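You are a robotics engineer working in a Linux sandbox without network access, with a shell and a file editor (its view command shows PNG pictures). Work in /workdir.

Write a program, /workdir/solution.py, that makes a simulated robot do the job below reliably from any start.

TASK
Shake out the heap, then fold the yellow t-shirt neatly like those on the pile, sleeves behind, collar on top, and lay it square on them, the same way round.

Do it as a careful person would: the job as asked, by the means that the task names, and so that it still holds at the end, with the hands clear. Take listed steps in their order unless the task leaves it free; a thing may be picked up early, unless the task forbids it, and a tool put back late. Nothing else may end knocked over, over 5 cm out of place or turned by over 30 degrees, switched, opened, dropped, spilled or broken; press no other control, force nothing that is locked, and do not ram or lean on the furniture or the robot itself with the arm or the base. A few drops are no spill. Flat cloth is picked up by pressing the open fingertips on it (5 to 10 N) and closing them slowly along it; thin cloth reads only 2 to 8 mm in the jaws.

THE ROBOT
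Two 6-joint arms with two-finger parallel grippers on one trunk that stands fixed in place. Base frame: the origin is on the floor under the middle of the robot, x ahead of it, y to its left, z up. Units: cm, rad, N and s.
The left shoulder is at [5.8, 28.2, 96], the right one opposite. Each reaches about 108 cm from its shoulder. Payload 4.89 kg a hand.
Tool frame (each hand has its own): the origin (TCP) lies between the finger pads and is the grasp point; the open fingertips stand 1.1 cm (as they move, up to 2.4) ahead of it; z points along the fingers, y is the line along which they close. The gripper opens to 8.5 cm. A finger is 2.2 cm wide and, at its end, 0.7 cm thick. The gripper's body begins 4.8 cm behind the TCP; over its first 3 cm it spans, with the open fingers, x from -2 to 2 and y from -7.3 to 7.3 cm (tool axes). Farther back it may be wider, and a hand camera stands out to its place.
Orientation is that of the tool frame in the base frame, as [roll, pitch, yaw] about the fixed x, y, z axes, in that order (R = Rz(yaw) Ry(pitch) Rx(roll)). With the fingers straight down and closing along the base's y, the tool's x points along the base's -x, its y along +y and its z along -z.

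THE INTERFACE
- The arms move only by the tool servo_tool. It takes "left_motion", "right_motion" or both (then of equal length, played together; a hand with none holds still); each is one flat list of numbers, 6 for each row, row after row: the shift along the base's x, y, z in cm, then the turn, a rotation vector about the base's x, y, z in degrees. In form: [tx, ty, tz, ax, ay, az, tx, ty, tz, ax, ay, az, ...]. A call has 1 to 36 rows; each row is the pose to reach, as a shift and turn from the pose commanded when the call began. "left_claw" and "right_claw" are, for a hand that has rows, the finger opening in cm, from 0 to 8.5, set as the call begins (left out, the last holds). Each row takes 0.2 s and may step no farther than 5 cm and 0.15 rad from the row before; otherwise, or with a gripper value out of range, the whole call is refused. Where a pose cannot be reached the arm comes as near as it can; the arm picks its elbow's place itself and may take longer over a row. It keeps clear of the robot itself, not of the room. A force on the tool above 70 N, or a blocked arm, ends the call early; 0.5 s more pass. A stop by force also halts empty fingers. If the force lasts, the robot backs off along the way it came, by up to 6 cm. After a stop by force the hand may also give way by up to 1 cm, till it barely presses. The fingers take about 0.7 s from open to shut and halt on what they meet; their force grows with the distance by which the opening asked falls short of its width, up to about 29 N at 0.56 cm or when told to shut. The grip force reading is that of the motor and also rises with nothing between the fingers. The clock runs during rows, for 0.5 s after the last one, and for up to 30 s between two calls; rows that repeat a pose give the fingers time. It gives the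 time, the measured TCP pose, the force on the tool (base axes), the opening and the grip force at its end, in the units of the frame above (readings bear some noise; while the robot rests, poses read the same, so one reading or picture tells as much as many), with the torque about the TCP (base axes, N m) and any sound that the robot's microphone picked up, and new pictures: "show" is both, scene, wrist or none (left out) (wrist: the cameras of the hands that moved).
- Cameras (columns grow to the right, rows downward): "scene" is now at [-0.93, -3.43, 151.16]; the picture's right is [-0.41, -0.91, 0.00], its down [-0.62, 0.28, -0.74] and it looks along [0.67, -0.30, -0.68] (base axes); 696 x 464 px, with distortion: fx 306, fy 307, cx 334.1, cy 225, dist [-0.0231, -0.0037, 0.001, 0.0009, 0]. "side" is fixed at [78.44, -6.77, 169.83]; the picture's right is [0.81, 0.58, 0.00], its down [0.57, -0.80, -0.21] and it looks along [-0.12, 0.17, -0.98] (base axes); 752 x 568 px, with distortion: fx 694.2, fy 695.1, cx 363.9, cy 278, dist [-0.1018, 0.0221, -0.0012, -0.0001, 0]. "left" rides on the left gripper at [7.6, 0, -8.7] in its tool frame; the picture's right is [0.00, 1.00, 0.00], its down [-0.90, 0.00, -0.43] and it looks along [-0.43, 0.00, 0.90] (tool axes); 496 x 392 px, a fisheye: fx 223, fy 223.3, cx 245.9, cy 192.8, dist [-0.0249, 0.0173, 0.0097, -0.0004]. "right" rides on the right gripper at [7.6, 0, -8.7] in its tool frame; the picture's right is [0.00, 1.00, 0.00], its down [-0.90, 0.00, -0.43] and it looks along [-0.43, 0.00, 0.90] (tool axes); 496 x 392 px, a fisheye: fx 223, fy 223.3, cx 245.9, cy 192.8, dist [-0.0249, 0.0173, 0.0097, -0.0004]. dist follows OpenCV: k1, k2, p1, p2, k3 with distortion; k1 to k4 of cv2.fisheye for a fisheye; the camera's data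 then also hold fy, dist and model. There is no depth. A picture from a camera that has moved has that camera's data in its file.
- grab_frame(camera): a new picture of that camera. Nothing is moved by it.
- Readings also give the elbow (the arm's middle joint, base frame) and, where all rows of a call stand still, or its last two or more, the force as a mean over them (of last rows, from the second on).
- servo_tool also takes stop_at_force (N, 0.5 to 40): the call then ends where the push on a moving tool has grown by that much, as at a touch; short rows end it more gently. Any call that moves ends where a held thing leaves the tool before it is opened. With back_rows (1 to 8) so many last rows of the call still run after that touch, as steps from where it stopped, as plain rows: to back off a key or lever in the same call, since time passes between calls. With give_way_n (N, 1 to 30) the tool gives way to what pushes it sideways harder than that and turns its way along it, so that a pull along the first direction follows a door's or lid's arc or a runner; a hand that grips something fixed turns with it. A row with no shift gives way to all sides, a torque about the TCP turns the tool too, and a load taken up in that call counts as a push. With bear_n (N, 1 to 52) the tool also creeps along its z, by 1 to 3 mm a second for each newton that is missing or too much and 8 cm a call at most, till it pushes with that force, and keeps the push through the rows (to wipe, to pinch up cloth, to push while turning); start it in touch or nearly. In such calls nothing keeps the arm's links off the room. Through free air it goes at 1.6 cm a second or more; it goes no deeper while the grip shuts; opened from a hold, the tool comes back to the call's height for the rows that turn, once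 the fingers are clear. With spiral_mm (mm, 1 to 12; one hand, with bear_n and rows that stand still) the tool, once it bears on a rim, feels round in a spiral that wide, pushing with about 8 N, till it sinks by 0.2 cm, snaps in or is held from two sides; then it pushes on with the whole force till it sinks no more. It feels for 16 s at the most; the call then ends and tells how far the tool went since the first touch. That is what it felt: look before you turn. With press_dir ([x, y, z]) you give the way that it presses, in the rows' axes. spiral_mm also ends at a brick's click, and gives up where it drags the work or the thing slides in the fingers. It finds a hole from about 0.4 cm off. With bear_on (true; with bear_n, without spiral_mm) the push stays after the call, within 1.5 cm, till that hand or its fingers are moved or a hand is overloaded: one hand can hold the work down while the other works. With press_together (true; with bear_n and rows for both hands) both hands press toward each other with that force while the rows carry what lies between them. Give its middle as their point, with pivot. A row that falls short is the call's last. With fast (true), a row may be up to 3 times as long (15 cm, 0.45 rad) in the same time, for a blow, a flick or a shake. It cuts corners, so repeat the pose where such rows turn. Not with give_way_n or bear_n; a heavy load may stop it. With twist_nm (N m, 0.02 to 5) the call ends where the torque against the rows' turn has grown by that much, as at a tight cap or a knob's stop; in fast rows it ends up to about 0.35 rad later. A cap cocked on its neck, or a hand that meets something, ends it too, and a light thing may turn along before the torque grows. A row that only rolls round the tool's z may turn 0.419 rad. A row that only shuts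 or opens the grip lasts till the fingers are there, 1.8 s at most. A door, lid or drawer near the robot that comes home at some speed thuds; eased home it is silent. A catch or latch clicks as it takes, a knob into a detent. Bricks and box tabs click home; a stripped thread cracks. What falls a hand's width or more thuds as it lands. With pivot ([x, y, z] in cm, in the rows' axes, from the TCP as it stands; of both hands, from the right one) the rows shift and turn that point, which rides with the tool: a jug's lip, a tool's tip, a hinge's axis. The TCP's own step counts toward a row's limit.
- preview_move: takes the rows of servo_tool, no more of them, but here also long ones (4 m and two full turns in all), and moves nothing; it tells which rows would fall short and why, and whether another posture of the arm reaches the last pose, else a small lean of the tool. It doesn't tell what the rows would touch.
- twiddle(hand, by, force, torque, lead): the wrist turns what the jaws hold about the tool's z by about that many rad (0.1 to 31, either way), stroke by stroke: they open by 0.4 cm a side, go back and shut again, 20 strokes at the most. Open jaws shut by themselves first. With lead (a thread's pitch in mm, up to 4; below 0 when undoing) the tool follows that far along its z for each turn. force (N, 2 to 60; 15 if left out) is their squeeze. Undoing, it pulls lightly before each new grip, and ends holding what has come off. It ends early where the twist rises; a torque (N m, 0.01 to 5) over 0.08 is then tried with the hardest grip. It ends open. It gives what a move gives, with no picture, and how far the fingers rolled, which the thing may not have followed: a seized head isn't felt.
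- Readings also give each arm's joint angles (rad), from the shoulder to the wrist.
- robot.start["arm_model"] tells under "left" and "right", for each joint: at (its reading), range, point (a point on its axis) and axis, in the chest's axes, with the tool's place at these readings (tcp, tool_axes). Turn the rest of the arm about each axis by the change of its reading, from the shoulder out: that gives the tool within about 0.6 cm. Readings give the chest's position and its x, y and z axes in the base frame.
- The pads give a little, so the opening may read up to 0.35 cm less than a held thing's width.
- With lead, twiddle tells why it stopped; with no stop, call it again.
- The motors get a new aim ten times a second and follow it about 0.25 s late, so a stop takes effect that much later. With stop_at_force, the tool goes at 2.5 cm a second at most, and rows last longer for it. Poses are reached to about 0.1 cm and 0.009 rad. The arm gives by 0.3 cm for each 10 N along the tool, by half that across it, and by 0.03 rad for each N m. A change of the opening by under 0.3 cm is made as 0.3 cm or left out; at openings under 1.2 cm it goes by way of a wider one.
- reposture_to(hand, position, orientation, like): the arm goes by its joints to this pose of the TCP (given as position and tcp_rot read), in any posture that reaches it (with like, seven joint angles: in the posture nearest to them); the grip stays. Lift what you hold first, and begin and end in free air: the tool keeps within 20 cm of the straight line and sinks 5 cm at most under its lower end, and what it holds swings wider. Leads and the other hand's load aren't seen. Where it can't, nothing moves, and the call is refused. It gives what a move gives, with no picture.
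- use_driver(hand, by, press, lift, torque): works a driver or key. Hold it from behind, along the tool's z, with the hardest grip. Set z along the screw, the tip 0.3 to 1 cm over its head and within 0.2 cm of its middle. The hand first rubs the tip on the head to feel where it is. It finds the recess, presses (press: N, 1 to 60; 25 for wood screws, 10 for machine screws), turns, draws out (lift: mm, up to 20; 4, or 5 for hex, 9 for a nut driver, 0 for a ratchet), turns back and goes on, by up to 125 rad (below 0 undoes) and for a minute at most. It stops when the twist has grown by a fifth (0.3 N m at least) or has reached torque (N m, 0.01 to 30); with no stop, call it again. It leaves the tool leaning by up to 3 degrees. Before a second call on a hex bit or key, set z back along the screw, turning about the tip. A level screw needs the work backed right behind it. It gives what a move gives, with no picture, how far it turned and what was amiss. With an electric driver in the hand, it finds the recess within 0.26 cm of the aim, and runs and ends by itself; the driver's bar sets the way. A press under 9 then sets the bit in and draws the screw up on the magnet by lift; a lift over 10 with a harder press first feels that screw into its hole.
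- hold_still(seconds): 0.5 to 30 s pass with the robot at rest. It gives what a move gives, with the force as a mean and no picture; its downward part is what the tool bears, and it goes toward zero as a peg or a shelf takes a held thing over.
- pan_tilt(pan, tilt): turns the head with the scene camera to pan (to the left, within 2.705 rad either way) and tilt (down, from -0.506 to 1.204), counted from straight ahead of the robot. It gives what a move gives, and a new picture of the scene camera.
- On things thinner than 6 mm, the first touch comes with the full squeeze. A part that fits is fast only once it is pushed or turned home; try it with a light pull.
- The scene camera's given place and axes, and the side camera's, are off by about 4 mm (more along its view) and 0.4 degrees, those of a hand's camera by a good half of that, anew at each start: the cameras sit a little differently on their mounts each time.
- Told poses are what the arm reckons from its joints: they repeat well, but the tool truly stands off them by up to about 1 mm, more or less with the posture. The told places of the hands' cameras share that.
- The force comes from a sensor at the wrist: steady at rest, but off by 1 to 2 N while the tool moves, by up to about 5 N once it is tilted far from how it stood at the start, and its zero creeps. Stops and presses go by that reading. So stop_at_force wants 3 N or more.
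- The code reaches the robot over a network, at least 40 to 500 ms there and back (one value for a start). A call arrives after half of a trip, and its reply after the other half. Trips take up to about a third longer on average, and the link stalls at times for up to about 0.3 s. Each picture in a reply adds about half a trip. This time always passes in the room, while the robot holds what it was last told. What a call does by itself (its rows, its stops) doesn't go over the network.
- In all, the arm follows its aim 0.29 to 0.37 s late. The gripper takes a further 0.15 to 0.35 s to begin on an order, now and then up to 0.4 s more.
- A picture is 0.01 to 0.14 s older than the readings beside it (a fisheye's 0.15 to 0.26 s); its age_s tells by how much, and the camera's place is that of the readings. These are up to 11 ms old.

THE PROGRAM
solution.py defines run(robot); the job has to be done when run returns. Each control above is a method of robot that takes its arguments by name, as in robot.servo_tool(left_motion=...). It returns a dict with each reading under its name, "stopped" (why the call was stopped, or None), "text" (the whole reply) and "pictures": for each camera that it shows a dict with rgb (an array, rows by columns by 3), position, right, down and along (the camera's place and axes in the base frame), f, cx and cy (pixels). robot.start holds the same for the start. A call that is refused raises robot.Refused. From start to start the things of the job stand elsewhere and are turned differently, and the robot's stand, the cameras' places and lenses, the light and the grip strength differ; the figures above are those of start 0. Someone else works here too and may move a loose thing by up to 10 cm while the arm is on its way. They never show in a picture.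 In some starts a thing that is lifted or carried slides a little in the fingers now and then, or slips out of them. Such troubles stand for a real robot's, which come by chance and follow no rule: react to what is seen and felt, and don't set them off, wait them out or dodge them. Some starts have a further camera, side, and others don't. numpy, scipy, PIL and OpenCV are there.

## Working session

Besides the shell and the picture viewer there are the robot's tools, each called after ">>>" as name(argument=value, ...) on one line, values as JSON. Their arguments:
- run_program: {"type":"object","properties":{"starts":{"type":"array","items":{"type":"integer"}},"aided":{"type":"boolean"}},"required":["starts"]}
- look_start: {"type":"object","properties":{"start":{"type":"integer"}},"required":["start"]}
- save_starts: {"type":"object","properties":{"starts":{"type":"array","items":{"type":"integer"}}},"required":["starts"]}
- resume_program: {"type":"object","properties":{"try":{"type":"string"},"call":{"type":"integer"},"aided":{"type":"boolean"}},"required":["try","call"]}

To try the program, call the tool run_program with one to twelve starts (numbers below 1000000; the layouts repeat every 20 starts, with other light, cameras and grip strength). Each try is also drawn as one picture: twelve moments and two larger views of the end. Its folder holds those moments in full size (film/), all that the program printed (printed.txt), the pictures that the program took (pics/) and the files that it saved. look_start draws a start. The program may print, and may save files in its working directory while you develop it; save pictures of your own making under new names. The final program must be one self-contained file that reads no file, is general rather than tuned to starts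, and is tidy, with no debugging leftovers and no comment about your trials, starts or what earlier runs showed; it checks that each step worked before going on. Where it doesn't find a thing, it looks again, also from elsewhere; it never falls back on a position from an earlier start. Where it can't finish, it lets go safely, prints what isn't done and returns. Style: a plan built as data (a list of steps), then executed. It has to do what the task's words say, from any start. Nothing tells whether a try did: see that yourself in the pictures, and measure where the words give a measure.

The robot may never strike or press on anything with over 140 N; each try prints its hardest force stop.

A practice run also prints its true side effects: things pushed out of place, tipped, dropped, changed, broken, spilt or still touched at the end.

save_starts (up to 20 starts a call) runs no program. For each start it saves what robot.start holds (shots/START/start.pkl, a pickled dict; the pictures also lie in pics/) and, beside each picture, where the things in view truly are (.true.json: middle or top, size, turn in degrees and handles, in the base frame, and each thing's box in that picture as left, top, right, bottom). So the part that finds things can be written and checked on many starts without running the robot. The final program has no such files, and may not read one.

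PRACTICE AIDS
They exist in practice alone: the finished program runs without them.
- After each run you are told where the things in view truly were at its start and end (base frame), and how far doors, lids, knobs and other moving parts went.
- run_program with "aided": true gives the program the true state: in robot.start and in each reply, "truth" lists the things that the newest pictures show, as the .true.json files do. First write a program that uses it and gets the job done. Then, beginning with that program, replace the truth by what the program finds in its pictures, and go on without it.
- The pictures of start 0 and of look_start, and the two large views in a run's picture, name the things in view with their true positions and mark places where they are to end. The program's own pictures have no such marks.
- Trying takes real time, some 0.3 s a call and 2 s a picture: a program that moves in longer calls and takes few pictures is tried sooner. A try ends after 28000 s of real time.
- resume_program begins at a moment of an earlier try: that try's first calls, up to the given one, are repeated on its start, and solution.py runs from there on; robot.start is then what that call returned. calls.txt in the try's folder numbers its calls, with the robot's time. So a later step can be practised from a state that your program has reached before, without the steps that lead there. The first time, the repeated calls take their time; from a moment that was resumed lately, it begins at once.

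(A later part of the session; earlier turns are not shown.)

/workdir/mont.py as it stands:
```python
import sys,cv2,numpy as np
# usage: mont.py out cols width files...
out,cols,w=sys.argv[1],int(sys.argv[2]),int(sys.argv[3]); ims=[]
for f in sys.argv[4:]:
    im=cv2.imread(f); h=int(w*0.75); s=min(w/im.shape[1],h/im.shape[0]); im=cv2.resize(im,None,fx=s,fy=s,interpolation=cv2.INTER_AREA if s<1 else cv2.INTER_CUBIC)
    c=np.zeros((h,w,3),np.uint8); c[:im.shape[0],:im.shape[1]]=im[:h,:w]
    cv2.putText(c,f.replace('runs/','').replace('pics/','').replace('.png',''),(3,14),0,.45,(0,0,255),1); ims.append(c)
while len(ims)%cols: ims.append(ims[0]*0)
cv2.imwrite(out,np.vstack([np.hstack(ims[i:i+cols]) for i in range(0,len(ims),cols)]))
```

```bash
cd /workdir; cat src/d_fit.py src/f_act.py devx.py
```

```text
# ---------------------------------------------------------------- the shape of a t-shirt

# Half the outline of a t-shirt that lies flat: across from its middle, and up from its hem.
PATTERN = np.array([(0, 0), (17.6, 0), (17.6, 28.8), (21, 27.6), (26.3, 36.3), (14.6, 43.6), (6.5, 46.8),
                    (5.8, 47.8), (3, 46.3), (0, 45.9)])
HALF_WIDTH, SHIRT_LENGTH = PATTERN[1, 0], PATTERN[:, 1].max()


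def spaced(polygon, gap, closed=True):
    """Points evenly along a polygon's edges."""
    corners = np.vstack([polygon, polygon[:1]]) if closed else np.asarray(polygon)
    run = np.concatenate([[0], np.cumsum(length(np.diff(corners, axis=0)))])
    marks = np.linspace(0, run[-1], max(int(run[-1] / gap), 3), endpoint=not closed)
    return np.stack([np.interp(marks, run, corners[:, k]) for k in range(2)], 1)


def mirrored(points):
    return np.vstack([points, points[::-1] * [-1, 1]])


class Frame:
    """Axes on the table: the second runs along a heading, the first to the right of that."""

    def __init__(self, origin, yaw):
        self.origin, self.yaw = np.asarray(origin, float), yaw
        self.axes = np.array([-across(heading(yaw)), heading(yaw)])

    def out(self, points):
        return self.origin + np.asarray(points, float) @ self.axes

    def into(self, points):
        return (points - self.origin) @ self.axes.T


def fit_edges(grid, depth, edges, guesses, scale=0.7):
    """Of the frames that put some edges on a mask's outline the best, and each point's miss."""
    def misses(pose):
        return grid.at(depth, Frame(pose[:2], pose[2]).out(edges))

    fits = [optimize.least_squares(misses, guess, loss="cauchy", f_scale=scale, x_scale=[1, 1, 3],
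                                   diff_step=1e-3, max_nfev=25) for guess in guesses]
    best = min(fits, key=lambda fit: fit.cost)
    return Frame(best.x[:2], wrap(best.x[2])), best.fun


def fit_shirt(grid, mask, whole):
    """Lays the pattern (or only its hem and lower sides) on a mask."""
    depth = grid.depth(mask).astype(np.float32)
    lower = spaced(np.array([(0.5, 0), (HALF_WIDTH, 0), (HALF_WIDTH, 24)]), 1.5, False)
    edges = mirrored(np.vstack([lower, spaced(PATTERN[5:], 1.0, False)]) if whole else lower)
    inner = np.stack(np.meshgrid(np.arange(-14, 15, 7.0), np.arange(4, 41 if whole else 25, 6.0)), -1).reshape(-1, 2)
    centre = grid.points[mask].mean(0)
    shifts = np.stack(np.meshgrid(np.arange(-6, 7, 2.0), np.arange(-28, -13, 2.0)), -1).reshape(-1, 1, 2)
    trials = []
    for yaw in np.arange(0, 360, 6.0):
        frame = Frame(centre, yaw)
        cost = np.minimum(abs(grid.at(depth, frame.out(edges + shifts))), 3).mean(1)
        cost += np.clip(1 - grid.at(depth, frame.out(inner + shifts)), 0, 3).mean(1)
        trials.append((cost.min(), *frame.out(shifts[cost.argmin(), 0]), yaw))
    frame, misses = fit_edges(grid, depth, edges, [trial[1:] for trial in sorted(trials)[:5]])
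    return frame, edges, misses

# ---------------------------------------------------------------- handling cloth

PRESS = 7.0
HOLDING = 0.12


def reach_radius(height, most_lean):
    """How far from its base an arm gets at a height above its shoulder."""
    lean = np.radians(LEANS[LEANS <= most_lean])
    rise = height + HAND_LENGTH * np.cos(lean) - WRIST_LINK * np.sin(lean)
    wrist = np.sqrt(np.maximum((UPPER_ARM + FOREARM - 1) ** 2 - rise ** 2, 0)) + WRIST_LINK * np.cos(lean)
    return (np.hypot(wrist, WRIST_OFFSET) + HAND_LENGTH * np.sin(lean)).max()


class Hands:
    """Pinching, lifting, shaking and laying down cloth."""

    def __init__(self, body):
        self.body = body

    @property
    def room(self):
        return self.body.room

    def spare(self, hand, points, height=2.5, most_lean=32.0):
        """How well a hand reaches points at a height above the table."""
        base = self.body.arms[hand].base
        radius = length(points - base[:2])
        farthest = reach_radius(self.room.height + height - base[2], most_lean)
        return np.minimum(farthest - radius, radius - 33)

    def pinch_poses(self, points, closings, stiff=1.0, floor=None):
        """Poses whose fingertips touch points and close along headings, or nearly so."""
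        floor = self.room.height if floor is None else floor
        azimuths = {hand: self.body.arms[hand].azimuth(point) for hand, point in points.items()}
        yaws = {hand: azimuth + wrap(closings[hand] + 90 - azimuth, 180) for hand, azimuth in azimuths.items()}
        poses = self.body.stances({hand: [*point, floor + 2.9] for hand, point in points.items()}, yaws, stiff)
        for pose in poses.values():
            pose[:2] -= 1.6 * np.sin(np.radians(pose[4])) * heading(pose[3])
        return poses

    def above(self, poses, rise):
        return {hand: self.body.arms[hand].least_lean(pose + [0, 0, rise, 0, 0]) for hand, pose in poses.items()}

    def pinch(self, poses, opening=4.0):
        """From just above, presses the open fingertips on the cloth and closes them along it."""
        body = self.body
        bias = np.mean([body.state[hand + "_ft_force"][2] for hand in poses])
        press = dict(bear_n=float(np.clip(PRESS + bias, 3, 12)), press_dir=[0, 0, -1])
        body.go({hand: [pose] for hand, pose in poses.items()}, step=3.5, claw=opening)
        body.stay(poses, rows=2, **press)
        body.stay(poses, claw=0.0, **press)

    def check_grip(self, hands):
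        if any(self.body.width(hand) < HOLDING for hand in hands):
            raise Setback("the cloth is not in the fingers")

    def let_go(self, hands, opening=4.5, rise=9.0):
        self.body.stay(hands, claw=opening)
        self.body.go({hand: [pose] for hand, pose in self.above(self.body.poses(hands), rise).items()})

    def hold_poses(self, grip, centre, angle, span, height, stiff=0.3):
        """Poses of the hands that hold cloth: `angle` is the heading from the right one to the left."""
        points = {hand: [*(centre + self.body.arms[hand].side * span / 2 * heading(angle)), self.room.height + height]
                  for hand in grip}
        return self.body.stances(points, {hand: angle + twist for hand, twist in grip.items()}, stiff)

    def places(self, hands, span, drop, shape, sides=(1, -1)):
        """Where hanging cloth can be laid out, the roomiest first.

        `shape` is its outline, along the line of the hands and down from it. Each place
        is (room, centre of the hands at the end, their angle, side to which the cloth trails)."""
        room = self.room
        xs, ys = np.arange(room.front + 4, room.back - 6, 2.0), np.arange(room.right + 4, room.left, 2.0)
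        centres = np.stack(np.meshgrid(xs, ys), -1).reshape(-1, 2)
        grid = Grid([(room.front + room.back) / 2, (room.right + room.left) / 2], 110, 1)
        free = room.free(grid.points)
        outline = spaced(shape, 3.5)
        found = []
        for angle in (np.arange(30, 121, 7.5) if len(hands) == 2 else np.arange(-180, 180, 10.0)):
            for side in sides:
                line, trail = heading(angle), side * across(heading(angle))
                reach = []
                for hand in hands:
                    ends = centres + self.body.arms[hand].side * span / 2 * line
                    reach += [self.spare(hand, ends, 4.0, 40.0), self.spare(hand, ends + trail * drop, drop + 3, 85.0),
                              room.back - 7 - np.maximum(ends, ends + trail * drop)[:, 0]]
                if len(hands) == 1:
                    tips = [centres, centres + trail * drop]
                    near, far = tips if trail @ heading(75.0) > 0 else tips[::-1]
                    reach += [self.spare("right", near) - 5, self.spare("left", far) - 3,
                              np.full(len(centres), 25 * (abs(trail @ heading(70.0)) - 0.6))]
                reach = np.min(reach, 0) + 1.5
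                good = reach > 0
                if good.any():
                    points = centres[good, None] + outline[:, :1] * line + outline[:, 1:] * trail
                    score = np.minimum(grid.at(free, points).min(1), reach[good])
                    found += [(score[i], centres[good][i], angle, side) for i in np.argsort(-score)[:4]]
        return sorted(found, key=lambda place: -place[0])

    def laying_keys(self, grip, span, drop, place):
        """Key poses that trail hanging cloth onto the table, from over its middle on."""
        _, centre, angle, side = place
        trail = side * across(heading(angle))
        course = [(drop / 2, drop + 9, 0.3), (drop + 2, drop + 5, 0.3), (drop * 0.55, drop * 0.62 + 3, 0.3),
                  (5.0, 8.0, 0.8), (0.0, 4.0, 0.8)]
        return [self.hold_poses(grip, centre + back * trail, angle, span, height, stiff)
                for back, height, stiff in course]

    def choose_place(self, grip, span, drop, shape, sides=(1, -1)):
        best = None
        for place in self.places(list(grip), span, drop, shape, sides)[:24]:
            if best is not None and place[0] < best[0]:
                break
            keys = self.laying_keys(grip, span, drop, place)
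            begin = {**{hand: self.body.parked(hand) for hand in HANDS}, **keys[0]}
            margin = self.body.margin(self.body.route(by_hand(keys[1:]), begin), begin)
            worth = place[0] + 10 * min(margin, 0)
            if best is None or worth > best[0]:
                best = worth, place, keys
        if best is None:
            raise Setback("there is no room to lay the shirt out")
        return best

    def shake(self, hands, way):
        poses = self.body.poses(hands)
        swing = np.array([*(way * 7), -9, 0, 0])
        beats = [1, 2, 1, 0, 1, 2, 1, 0, 1, 0, 0]
        self.body.play({hand: np.array([pose + k * swing * [1, 1, 0.6, 0, 0] for k in beats])
                        for hand, pose in poses.items()}, fast=True)

    def pull_taut(self, most):
        """Moves the hands apart till the cloth between them is taut; gives their distance."""
        body = self.body
        poses = body.poses()
        line = poses["left"][:2] - poses["right"][:2]
        shift = np.array([*unit(line), 0, 0, 0])
        slack = max(most - length(line), 1.0)
        keys = {hand: [body.arms[hand].least_lean(pose + body.arms[hand].side * shift * slack / 2)]
                for hand, pose in poses.items()}
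        body.play(body.route(keys, step=max(slack / 2 / 35, 0.45)), stop_at_force=3.5)
        return length(body.pose("left")[:2] - body.pose("right")[:2])


def by_hand(keys):
    return {hand: [key[hand] for key in keys] for hand in keys[0]}

import time,os,json,pickle,sys,traceback
src=''.join(open('/workdir/src/'+f).read() for f in sorted(os.listdir('/workdir/src')) if f.endswith('.py'))
if os.path.basename(os.getcwd())[:1].isdigit(): open('core.py','w').write(src)
exec(compile(src,'core.py','exec'))
LAY=json.load(open('/workdir/layouts.json'))
def log(*a):
    with open('log.txt','a') as f: print(*a,file=f)
def start_no(): return int(''.join(c for c in os.getcwd().split('start')[-1].split('_')[0] if c.isdigit()))
def yl(r):
    _,y,z=Rotation.from_euler('xyz',r).as_matrix().T; yaw=bearing([y[1],-y[0]]); return int(yaw),int(np.degrees(np.arctan2(z[:2]@heading(yaw),-z[2])))
class Spy:
    def __init__(s,robot):
        s._r=robot; s.start=robot.start if 'arm_model' in robot.start else {**robot.start,'arm_model':pickle.load(open(f'/workdir/shots/{start_no()%20}/start.pkl','rb'))['arm_model']}; s.Refused=robot.Refused; s.n=0; s.t0=time.time(); s.truth=robot.start.get('truth'); s.q=robot.start
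    def shirt(s):
        x=[t for t in s.truth or [] if t['name']=='yellow t-shirt']; return x[0] if x else None
    def __getattr__(s,name):
        def f(**kw):
            t=time.time(); r=getattr(s._r,name)(**kw); s.n+=1
            if 'left_position' in r: s.q=r
            if r.get('truth'): s.truth=r['truth']
            q=s.q; T=s.shirt()
            o={k:v for k,v in kw.items() if 'motion' not in k and k!='press_dir'}
            log(f"#{s.n} {name[:5]} {max([len(v)//6 for k,v in kw.items() if 'motion' in k]+[0])} {o} w{time.time()-s.t0:.0f} t{q['t']} {r['stopped'] or ''}",*[f"|{h[0]} {np.round(q[h+'_position'],1).tolist()} {yl(q[h+'_tcp_rot'])} F{q[h+'_ft_force']} w{q[h+'_width']}" for h in HANDS if h+'_motion' in kw],
                *[l for l in r['text'].split('\n') if ':' not in l[:22] and not l.startswith(('left joints','right joints')) or 'short' in l][:2])
            if T and r.get('truth'): log('      own',T['own_corners'],'neck',T['neck'],'open',T['lies_open'],'top',T['top_z'])
            return r
        return f
def true_room(k):
    l=LAY[str(k%20)]; r=Room(74.0,l['xb']-81,l['xb']-1,l['ye'],l['ye']+110)
    r.pile=dict(board=np.array([l['px'],l['py']]),yaw=l['yaw'],board_size=np.array([29.,24]),top=79.0); return r
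def dev_mask(g,im,seen,room):
    f=cv2.GaussianBlur(im.astype(np.float32),(0,0),0.7)+4
    m=(f[...,2]/f[...,1]<0.58)&(f[...,1]>0.65*f[...,0])&(f[...,0]>35)&seen&(room.off_pile(g.points)>0.5)&(room.inside(g.points)>-1)
    m=ndimage.binary_fill_holes(ndimage.binary_closing(m,iterations=2)); lab,n=ndimage.label(m)
    m=lab==1+np.argmax(ndimage.sum(m,lab,range(1,n+1)))
    return m
def dev_look(b,spy,c,tag,z=121):
    p=b.stance('left',[c[0]+1,c[1],z],0,stiff=5)
    r=b.transit({'left':p,'right':b.parked('right')},claw=8.5,rest=1,show='wrist')
    g=Grid(c,45,4); im,seen=g.view(r['pictures']['left'],74.5)
    cv2.imwrite(f'top_{tag}.png',im[:,:,::-1]); pickle.dump((r['pictures']['left'],spy.truth,c),open(f'top_{tag}.pkl','wb'))
    m=dev_mask(g,im,seen,b.room)
    return g,m
def inset(g,m,p,d=2.2):
    P=g.points[m]; q=P[length(P-p)<5].mean(0); u=unit(q-p); return p+u*d,bearing(u)
def box(span,drop,over=2): return np.array([(-span/2-over,-2),(span/2+over,-2),(span/2+over,drop),(-span/2-over,drop)])
def drape(H,hand,p,closing):
    b=H.body; pose=H.pinch_pose(hand,p,closing,0.5); other=[h for h in HANDS if h!=hand][0]
    shape=np.array([(-3,-2),(3,-2),(11,35),(6,52),(-6,52),(-11,35)])
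    pl=H.places([hand],0,50,shape,(1,))[0]
    grip={hand:b.arms[hand].azimuth(pl[1])-pl[2]}
    keys=H.laying_keys(grip,0,50,pl); log('drape',pl)
    b.transit({**H.above({hand:pose},12),other:b.parked(other)},claw=4.0)
    H.pinch({hand:pose})
    b.go({hand:[H.above({hand:pose},15)[hand],b.stance(hand,[*(0.7*pose[:2]+0.3*keys[0][hand][:2]),74+50],pose[3],0.3),keys[0][hand]]})
    H.check_grip([hand]); H.shake([hand],unit(b.arms[hand].base[:2]-keys[0][hand][:2]))
    b.go(by_hand(keys[1:2]),step=3.5,rest=2); b.go(by_hand(keys[2:]),step=3.5); H.let_go([hand])
    return pl[1]+across(heading(pl[2]))*25
def pick_pair(H,P,C):
    best=None
    for o in ((0,1),(1,0)):
        poses={h:H.pinch_pose(h,P[i],C[i],0.5) for h,i in zip(HANDS,o)}
        a=bearing(P[o[0]]-P[o[1]])
        m=min(H.body.margin({h:np.array([p,H.above({h:p},15)[h]]) for h,p in poses.items()}),0.2)-abs(wrap(a-70))/100*(abs(wrap(a-70))>80)-abs(wrap(a-70))/1000
        if best is None or m>best[0]: best=m,poses,a
    return best
def spread(H,poses,angle,span,drop,shape=None,sides=(1,-1),opening=4.0):
    b=H.body; grip={h:p[3]-angle for h,p in poses.items()}
    d0=length(poses['left'][:2]-poses['right'][:2]); span=max(span,d0)
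    sh=lambda s: box(s,drop,0) if shape is None else shape
    w,pl,keys=H.choose_place(grip,span,drop,sh(span),sides); log('spread',d0,w,pl)
    b.transit(H.above(poses,10),claw=opening); H.pinch(poses,opening)
    c0=(poses['left'][:2]+poses['right'][:2])/2; c1=(keys[0]['left'][:2]+keys[0]['right'][:2])/2
    way=[H.above(poses,12),H.hold_poses(grip,0.7*c0+0.3*c1,angle+0.3*(pl[2]-angle),d0-2,drop+5),H.hold_poses(grip,c1,pl[2],d0-2,drop+9)]
    log('margin',b.margin(b.route(by_hand(way))))
    b.go(by_hand(way)); H.check_grip(HANDS)
    span=H.pull_taut(60)-1.5; log('span',span)
    w,pl,keys=H.choose_place(grip,span,drop,sh(span),sides); log('spread2',w,pl)
    b.go(by_hand(keys[:1]))
    H.shake(HANDS,-pl[3]*across(heading(pl[2])))
    b.go(by_hand(keys[1:2]),step=3.5,rest=2,show='scene'); b.go(by_hand(keys[2:]),step=3.5); H.let_go(HANDS)
    return pl[1]+pl[3]*across(heading(pl[2]))*drop*0.45

def look2(b,spy,c,tag,z=112,h=74.5,fr=None):
    p=b.stance('left',[c[0]+2,c[1],z],0,stiff=5)
    r=b.transit({'left':p,'right':b.parked('right')},claw=8.5,rest=1,show='wrist')
    g=Grid(c,36,8); im,seen=g.view(r['pictures']['left'],h)
    pickle.dump((r['pictures']['left'],spy.truth,c),open(f'top_{tag}.pkl','wb'))
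    m=dev_mask(g,im,seen,b.room); im=im[:,:,::-1].copy()
    if fr is not None:
        for u in (-10.75,10.75):
            for v in range(0,49,4):
                q=g.cells(fr.out([u,v]))[::-1]; cv2.circle(im,(int(q[0]),int(q[1])),1,(0,0,255),-1)
    cv2.imwrite(f'top_{tag}.png',im)
    return g,m
def arc(H,poses,ends,end_h=1.0,flat=0.85,lean=0,n=6):
    b=H.body; keys={}
    for h,p in poses.items():
        e=ends[h]; mid=(p[:2]+e)/2; r=length(e-p[:2])/2; ks=[]
        for i in range(1,n+1):
            f=np.pi*i/n; q=mid+(p[:2]-mid)*np.cos(f)
            z=74+2.8+flat*r*np.sin(f)+end_h*i/n
            ks.append(b.stance(h,[*q,z],p[3],1.0))
        keys[h]=ks
    return keys
def flip(H,pts,tgt,closing,opening=3.0,end_h=1.0,relax=0.0,step=2.5,n=6,flat=0.85):
    b=H.body; hands=list(pts)
    poses={h:H.pinch_pose(h,pts[h],closing,1.0) for h in hands}
    ends={h:tgt[h]+(poses[h][:2]-pts[h]) for h in hands}
    if relax:
        w=unit(ends['left']-ends['right']); ends['left']=ends['left']-w*relax; ends['right']=ends['right']+w*relax
    keys=arc(H,poses,ends,end_h,flat,n=n)
    log('flip',{h:p.round(1) for h,p in poses.items()},'margin',b.margin(b.route(keys,{**{h:b.parked(h) for h in HANDS},**poses}),{**{h:b.parked(h) for h in HANDS},**poses}))
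    b.transit({**{h:b.parked(h) for h in HANDS},**H.above(poses,7)},claw=opening); H.pinch(poses,opening)
    b.go({h:k[:n//2] for h,k in keys.items()},step=step,show='both')
    b.go({h:k[n//2:] for h,k in keys.items()},step=step,show='both')
    H.let_go(hands,3.0,7)
def ridge_pinch(H,poses,opening=3.0,shift=(0,0)):
    b=H.body; bias=np.mean([b.state[h+'_ft_force'][2] for h in poses])
    press=dict(bear_n=float(np.clip(PRESS+bias,3,12)),press_dir=[0,0,-1])
    b.go({h:[p] for h,p in poses.items()},step=3.5,claw=opening); b.stay(poses,rows=2,**press)
    rows=[v for i in range(1,6) for v in (shift[0]*i/5,shift[1]*i/5,0,0,0,0)]
    b.call('servo_tool',**{h+'_motion':rows for h in poses},**{h+'_claw':0.0 for h in poses},**press)
def pair_poses(H,P,closing,floor=None,stiff=1.0):
    best=None
    for o in ((0,1),(1,0)):
        poses=H.pinch_poses({h:P[i] for h,i in zip(HANDS,o)},{h:closing for h in HANDS},stiff,floor)
        m=H.body.margin({h:np.array([p,H.above({h:p},15)[h]]) for h,p in poses.items()}); a=bearing(P[o[0]]-P[o[1]])
        log('  pair',o,round(m,1),round(a),{h:p.round(0).tolist() for h,p in poses.items()})
        w=min(m,0.5)-abs(wrap(a-90))/1000
        if best is None or w>best[0]: best=w,poses,a,o
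    return best[1:]
def run_keys(H,ks,tag='',**kw):
    b=H.body; log('  margin',tag,round(b.margin(b.route(by_hand(ks))),1)); return b.go(by_hand(ks),**kw)
```

```bash
cd /workdir; python3 mont.py tmp/m.png 2 700 runs/007_start111/top_0.png runs/007_start111/top_1.png runs/007_start111/top_2.png runs/007_start111/top_5.png; head -40 runs/007_start111/log.txt | cut -c1-260
```

```text
#1 pan_t 0 {'pan': 0.1, 'tilt': 0.7} w3 t117.5 
      own [[94.3, 47.6, 74.3], [82.0, 18.0, 74.2], [50.5, 27.9, 74.8], [61.1, 58.8, 74.1]] neck [44.2, 49.3, 74.2] open 0.92 top 76.9
#2 servo 4 {'left_claw': 8.5, 'right_claw': 8.5, 'show': 'wrist'} w8 t119.1  |l [69.0, 40.0, 118.0] (0, 0) F[-0.2, 0.0, 0.6] w8.49 |r [57.8, -46.5, 108.0] (-4, 0) F[0.0, 0.6, 0.2] w8.52
      own [[94.3, 47.6, 74.3], [82.0, 18.0, 74.2], [50.5, 27.9, 74.8], [61.1, 58.8, 74.1]] neck [44.2, 49.3, 74.2] open 0.92 top 76.9
frame [88.00240026 31.48204423] 158.001329760354
  pair (0, 1) -5.6 -22 {'left': [82.0, 22.0, 77.0, -22.0, 0.0], 'right': [44.0, 38.0, 77.0, -22.0, 0.0]}
  pair (1, 0) 1.3 158 {'left': [44.0, 38.0, 77.0, -22.0, 0.0], 'right': [81.0, 22.0, 77.0, 1.0, 35.0]}
#3 servo 18 {'left_claw': 3.0, 'right_claw': 3.0} w17 t124.7  |l [44.2, 37.6, 84.9] (-21, 0) F[-0.2, -0.1, 0.5] w2.97 |r [80.8, 22.4, 84.9] (0, 35) F[1.5, 0.2, -0.1] w2.97
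      own [[94.3, 47.6, 74.3], [82.0, 18.0, 74.2], [50.5, 27.9, 74.8], [61.1, 58.8, 74.1]] neck [44.2, 49.3, 74.2] open 0.92 top 76.9
#4 servo 3 {'left_claw': 3.0, 'right_claw': 3.0} w24 t126.0  |l [44.3, 37.5, 76.9] (-21, 0) F[-0.1, -0.1, 0.7] w2.97 |r [80.8, 22.4, 77.0] (0, 35) F[1.0, 0.5, 0.4] w2.97
      own [[94.3, 47.6, 74.3], [82.0, 18.0, 74.2], [50.5, 27.9, 74.8], [61.1, 58.8, 74.1]] neck [44.2, 49.3, 74.2] open 0.92 top 76.9
#5 servo 2 {'bear_n': 7.2} w35 t127.1  |l [44.3, 37.5, 76.6] (-21, 0) F[-1.0, -0.3, 4.0] w2.97 |r [80.8, 22.4, 76.7] (0, 35) F[1.2, -0.7, 6.6] w2.97
      own [[94.3, 47.6, 74.3], [82.0, 18.0, 74.2], [50.5, 27.9, 74.8], [61.1, 58.8, 74.1]] neck [44.2, 49.3, 74.2] open 0.92 top 76.9
#6 servo 5 {'left_claw': 0.0, 'right_claw': 0.0, 'bear_n': 7.2} w118 t133.7  |l [44.4, 37.6, 76.7] (-21, 0) F[1.0, -0.7, 7.4] w0.39 |r [80.8, 22.5, 76.8] (0, 35) F[1.0, 1.1, 7.3] w0.39
      own [[94.7, 46.9, 74.4], [82.3, 18.2, 74.2], [50.5, 28.0, 74.9], [61.7, 58.4, 74.1]] neck [44.3, 48.6, 74.2] open 0.9 top 76.9
  margin lift 0.1
#7 servo 27 {'show': 'both'} w190 t139.8  |l [86.8, 20.3, 118.6] (-79, 34) F[0.2, 0.1, -0.9] w0.36 |r [78.4, -19.2, 118.3] (-79, 0) F[-0.1, 0.5, -0.5] w0.36
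      own [[78.4, -21.7, 88.3], [75.1, -18.6, 112.4], [83.7, 14.7, 103.9], [88.8, 13.7, 79.9]] neck [88.8, 22.8, 107.0] open 0.16 top 118.1
#8 servo 7 {'stop_at_force': 3.5} w209 t142.0 stopped in row 7 (left hand): the force on the tool changed by as much as was asked; the commanded pose now lies on the row's line, as far along as the tool got |l [87.2, 22.4, 118.5] (-79, 34) F[-0.5, -2.8, -0.7] 
      own [[78.9, -21.6, 88.5], [75.8, -19.7, 111.1], [83.4, 13.3, 104.9], [87.2, 13.2, 80.2]] neck [88.2, 23.7, 106.6] open 0.13 top 118.0
taut 40.4 44.57913637566344
  margin  0.5
#9 servo 8 {'show': 'both'} w233 t144.3  |l [99.8, 19.4, 111.8] (-64, 55) F[-0.3, -3.0, -0.4] w0.36 |r [90.8, -23.4, 111.8] (-57, 35) F[1.9, 0.8, 0.7] w0.36
      own [[91.5, -25.3, 82.1], [90.0, -23.9, 103.6], [96.8, 9.9, 98.6], [99.6, 9.2, 74.1]] neck [102.6, 19.9, 100.2] open 0.12 top 111.7
  margin  1.0
#10 servo 12 {'show': 'both'} w267 t147.7  |l [85.3, 22.5, 85.8] (-101, 0) F[-0.2, -2.8, 0.3] w0.36 |r [76.1, -20.3, 85.8] (-79, 0) F[1.0, 3.1, 0.2] w0.33
      own [[88.7, -24.1, 74.3], [74.3, -18.6, 78.5], [81.8, 13.9, 74.7], [99.1, 8.5, 74.1]] neck [86.5, 24.6, 75.0] open 0.51 top 84.7
  margin  5.7
#11 servo 7 {'show': 'both'} w298 t150.0  |l [76.4, 24.4, 80.0] (-101, 0) F[-0.3, -3.0, 0.3] w0.36 |r [67.3, -18.4, 80.0] (-79, 0) F[0.7, 2.8, 0.2] w0.33
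      own [[88.7, -24.1, 74.2], [67.3, -17.6, 74.2], [81.5, 13.9, 74.7], [99.1, 8.5, 74.1]] neck [85.1, 24.9, 74.7] open 0.7 top 78.9
  margin  3.5
#12 servo 3 {'show': 'both'} w316 t151.4  |l [71.6, 25.4, 77.9] (-102, 0) F[-0.3, -3.3, 1.1] w0.36 |r [62.5, -17.4, 77.9] (-79, 0) F[0.7, 2.8, 0.6] w0.33
      own [[88.4, -24.2, 74.2], [65.1, -17.1, 74.4], [80.1, 15.2, 74.6], [99.1, 8.5, 74.1]] neck [81.8, 25.6, 74.2] open 0.77 top 77.0
#13 servo 1 {'left_claw': 3.0, 'right_claw': 3.0} w331 t153.1  |l [71.6, 25.4, 77.8] (-102, 0) F[0.0, -0.6, 0.2] w3.03 |r [62.5, -17.5, 77.8] (-79, 0) F[-0.1, 0.6, 0.2] w3.03
      own [[88.4, -24.3, 74.2], [65.1, -17.1, 74.4], [80.1, 14.6, 74.5], [99.1, 8.5, 74.1]] neck [81.2, 25.1, 74.2] open 0.77 top 77.1
#14 servo 2 {} w340 t154.2  |l [71.5, 25.4, 84.8] (-102, 0) F[0.1, -0.2, -0.2] w3.03 |r [62.5, -17.5, 84.9] (-79, 0) F[0.1, 0.5, 0.2] w3.03
      own [[88.4, -24.3, 74.2], [65.0, -17.1, 74.4], [80.1, 14.6, 74.5], [99.1, 8.5, 74.1]] neck [81.2, 25.1, 74.2] open 0.77 top 77.0
#15 servo 18 {'left_claw': 8.5, 'right_claw': 8.5, 'show': 'wrist'} w348 t158.5  |l [78.6, 3.4, 114.0] (0, 10) F[-0.5, -0.1, 0.6] w8.52 |r [57.8, -46.5, 108.0] (-4, 0) F[-0.1, 1.1, 0.2] w8.52
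      own [[88.4, -24.3, 74.2], [65.0, -17.1, 74.4], [80.1, 14.6, 74.5], [99.1, 8.5, 74.1]] neck [81.2, 25.1, 74.2] open 0.77 top 77.0
fit2 [ 71.36859694 -20.45818983] 76.88281303356717 0.31997013 edge [np.float64(10.9), np.float64(11.2), np.float64(11.4), np.float64(11.4), np.float64(11.5), np.float64(11.5), np.float64(11.5), np.float64(11.6), np.float64(11.6)]
```

View /workdir/tmp/m.png

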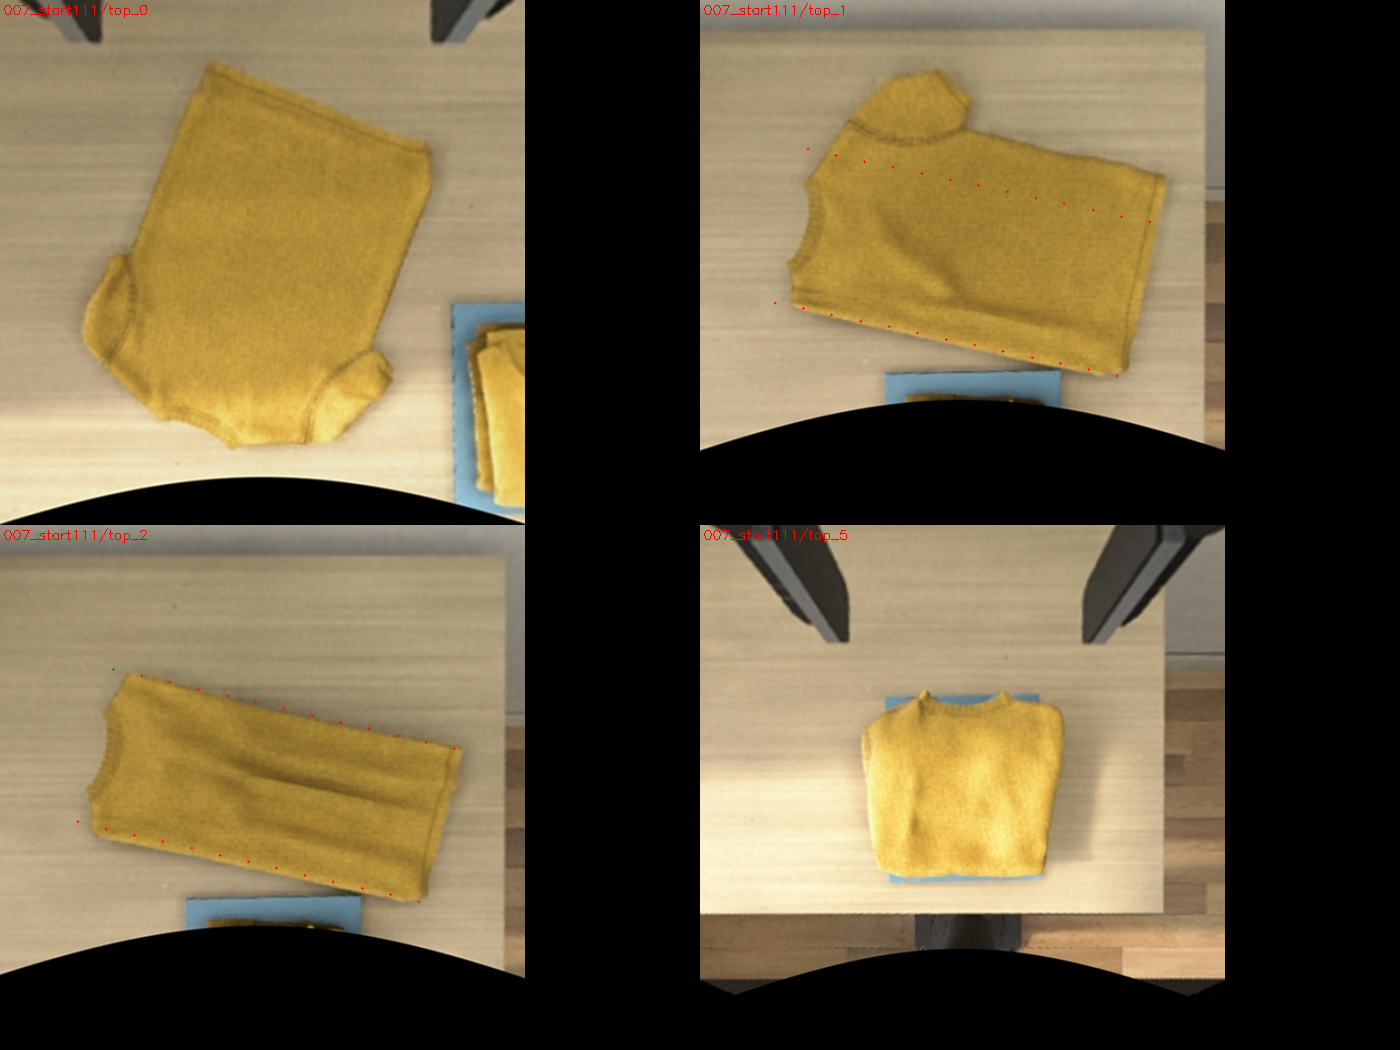

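View /workdir/runs/007_start111/film.png

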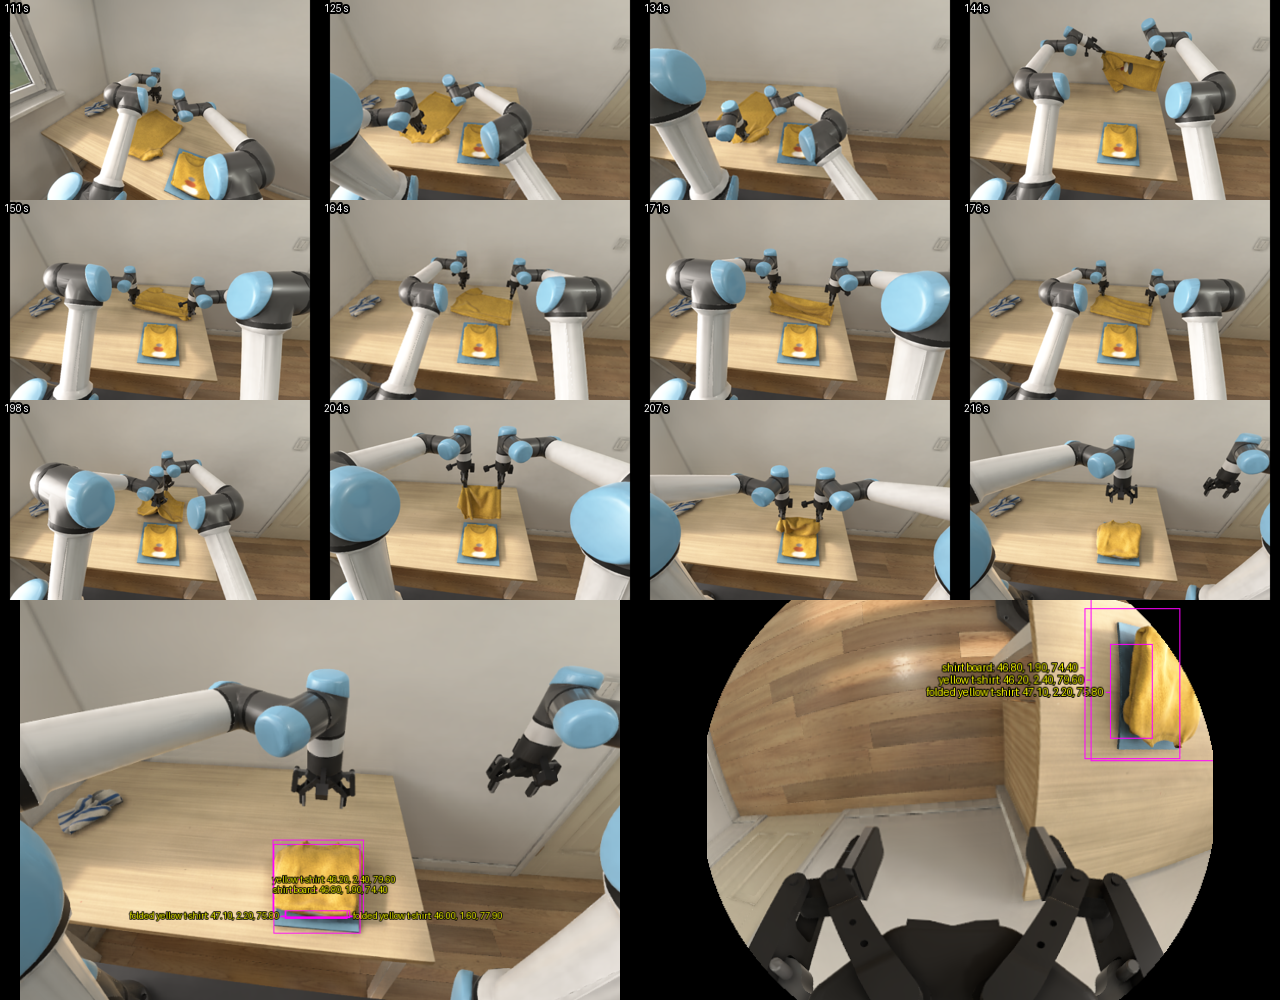

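```bash
cd /workdir/runs/007_start111; python3 - <<'E'
from PIL import Image
import glob
fs=['081_scene','082_scene','083_scene','092_scene','093_scene','094_scene','095_scene','096_scene']
W=Image.new('RGB',(4*480,2*440))
for i,f in enumerate(fs):
    im=Image.open(f'pics/{f}.png').crop((290,110,530,330+0)).resize((480,440),Image.LANCZOS); W.paste(im,((i%4)*480,(i//4)*440))
W.save('/workdir/tmp/m.png')
E
cd /workdir; python3 mont.py tmp/m2.png 4 480 runs/007_start111/pics/09[2-6]_left.png runs/007_start111/pics/09[3-5]_right.png; ls runs/007_start111/film
```

```text
00_111s.png
01_125s.png
02_134s.png
03_144s.png
04_150s.png
05_164s.png
06_171s.png
07_176s.png
08_198s.png
09_204s.png
10_207s.png
11_216s.png
```

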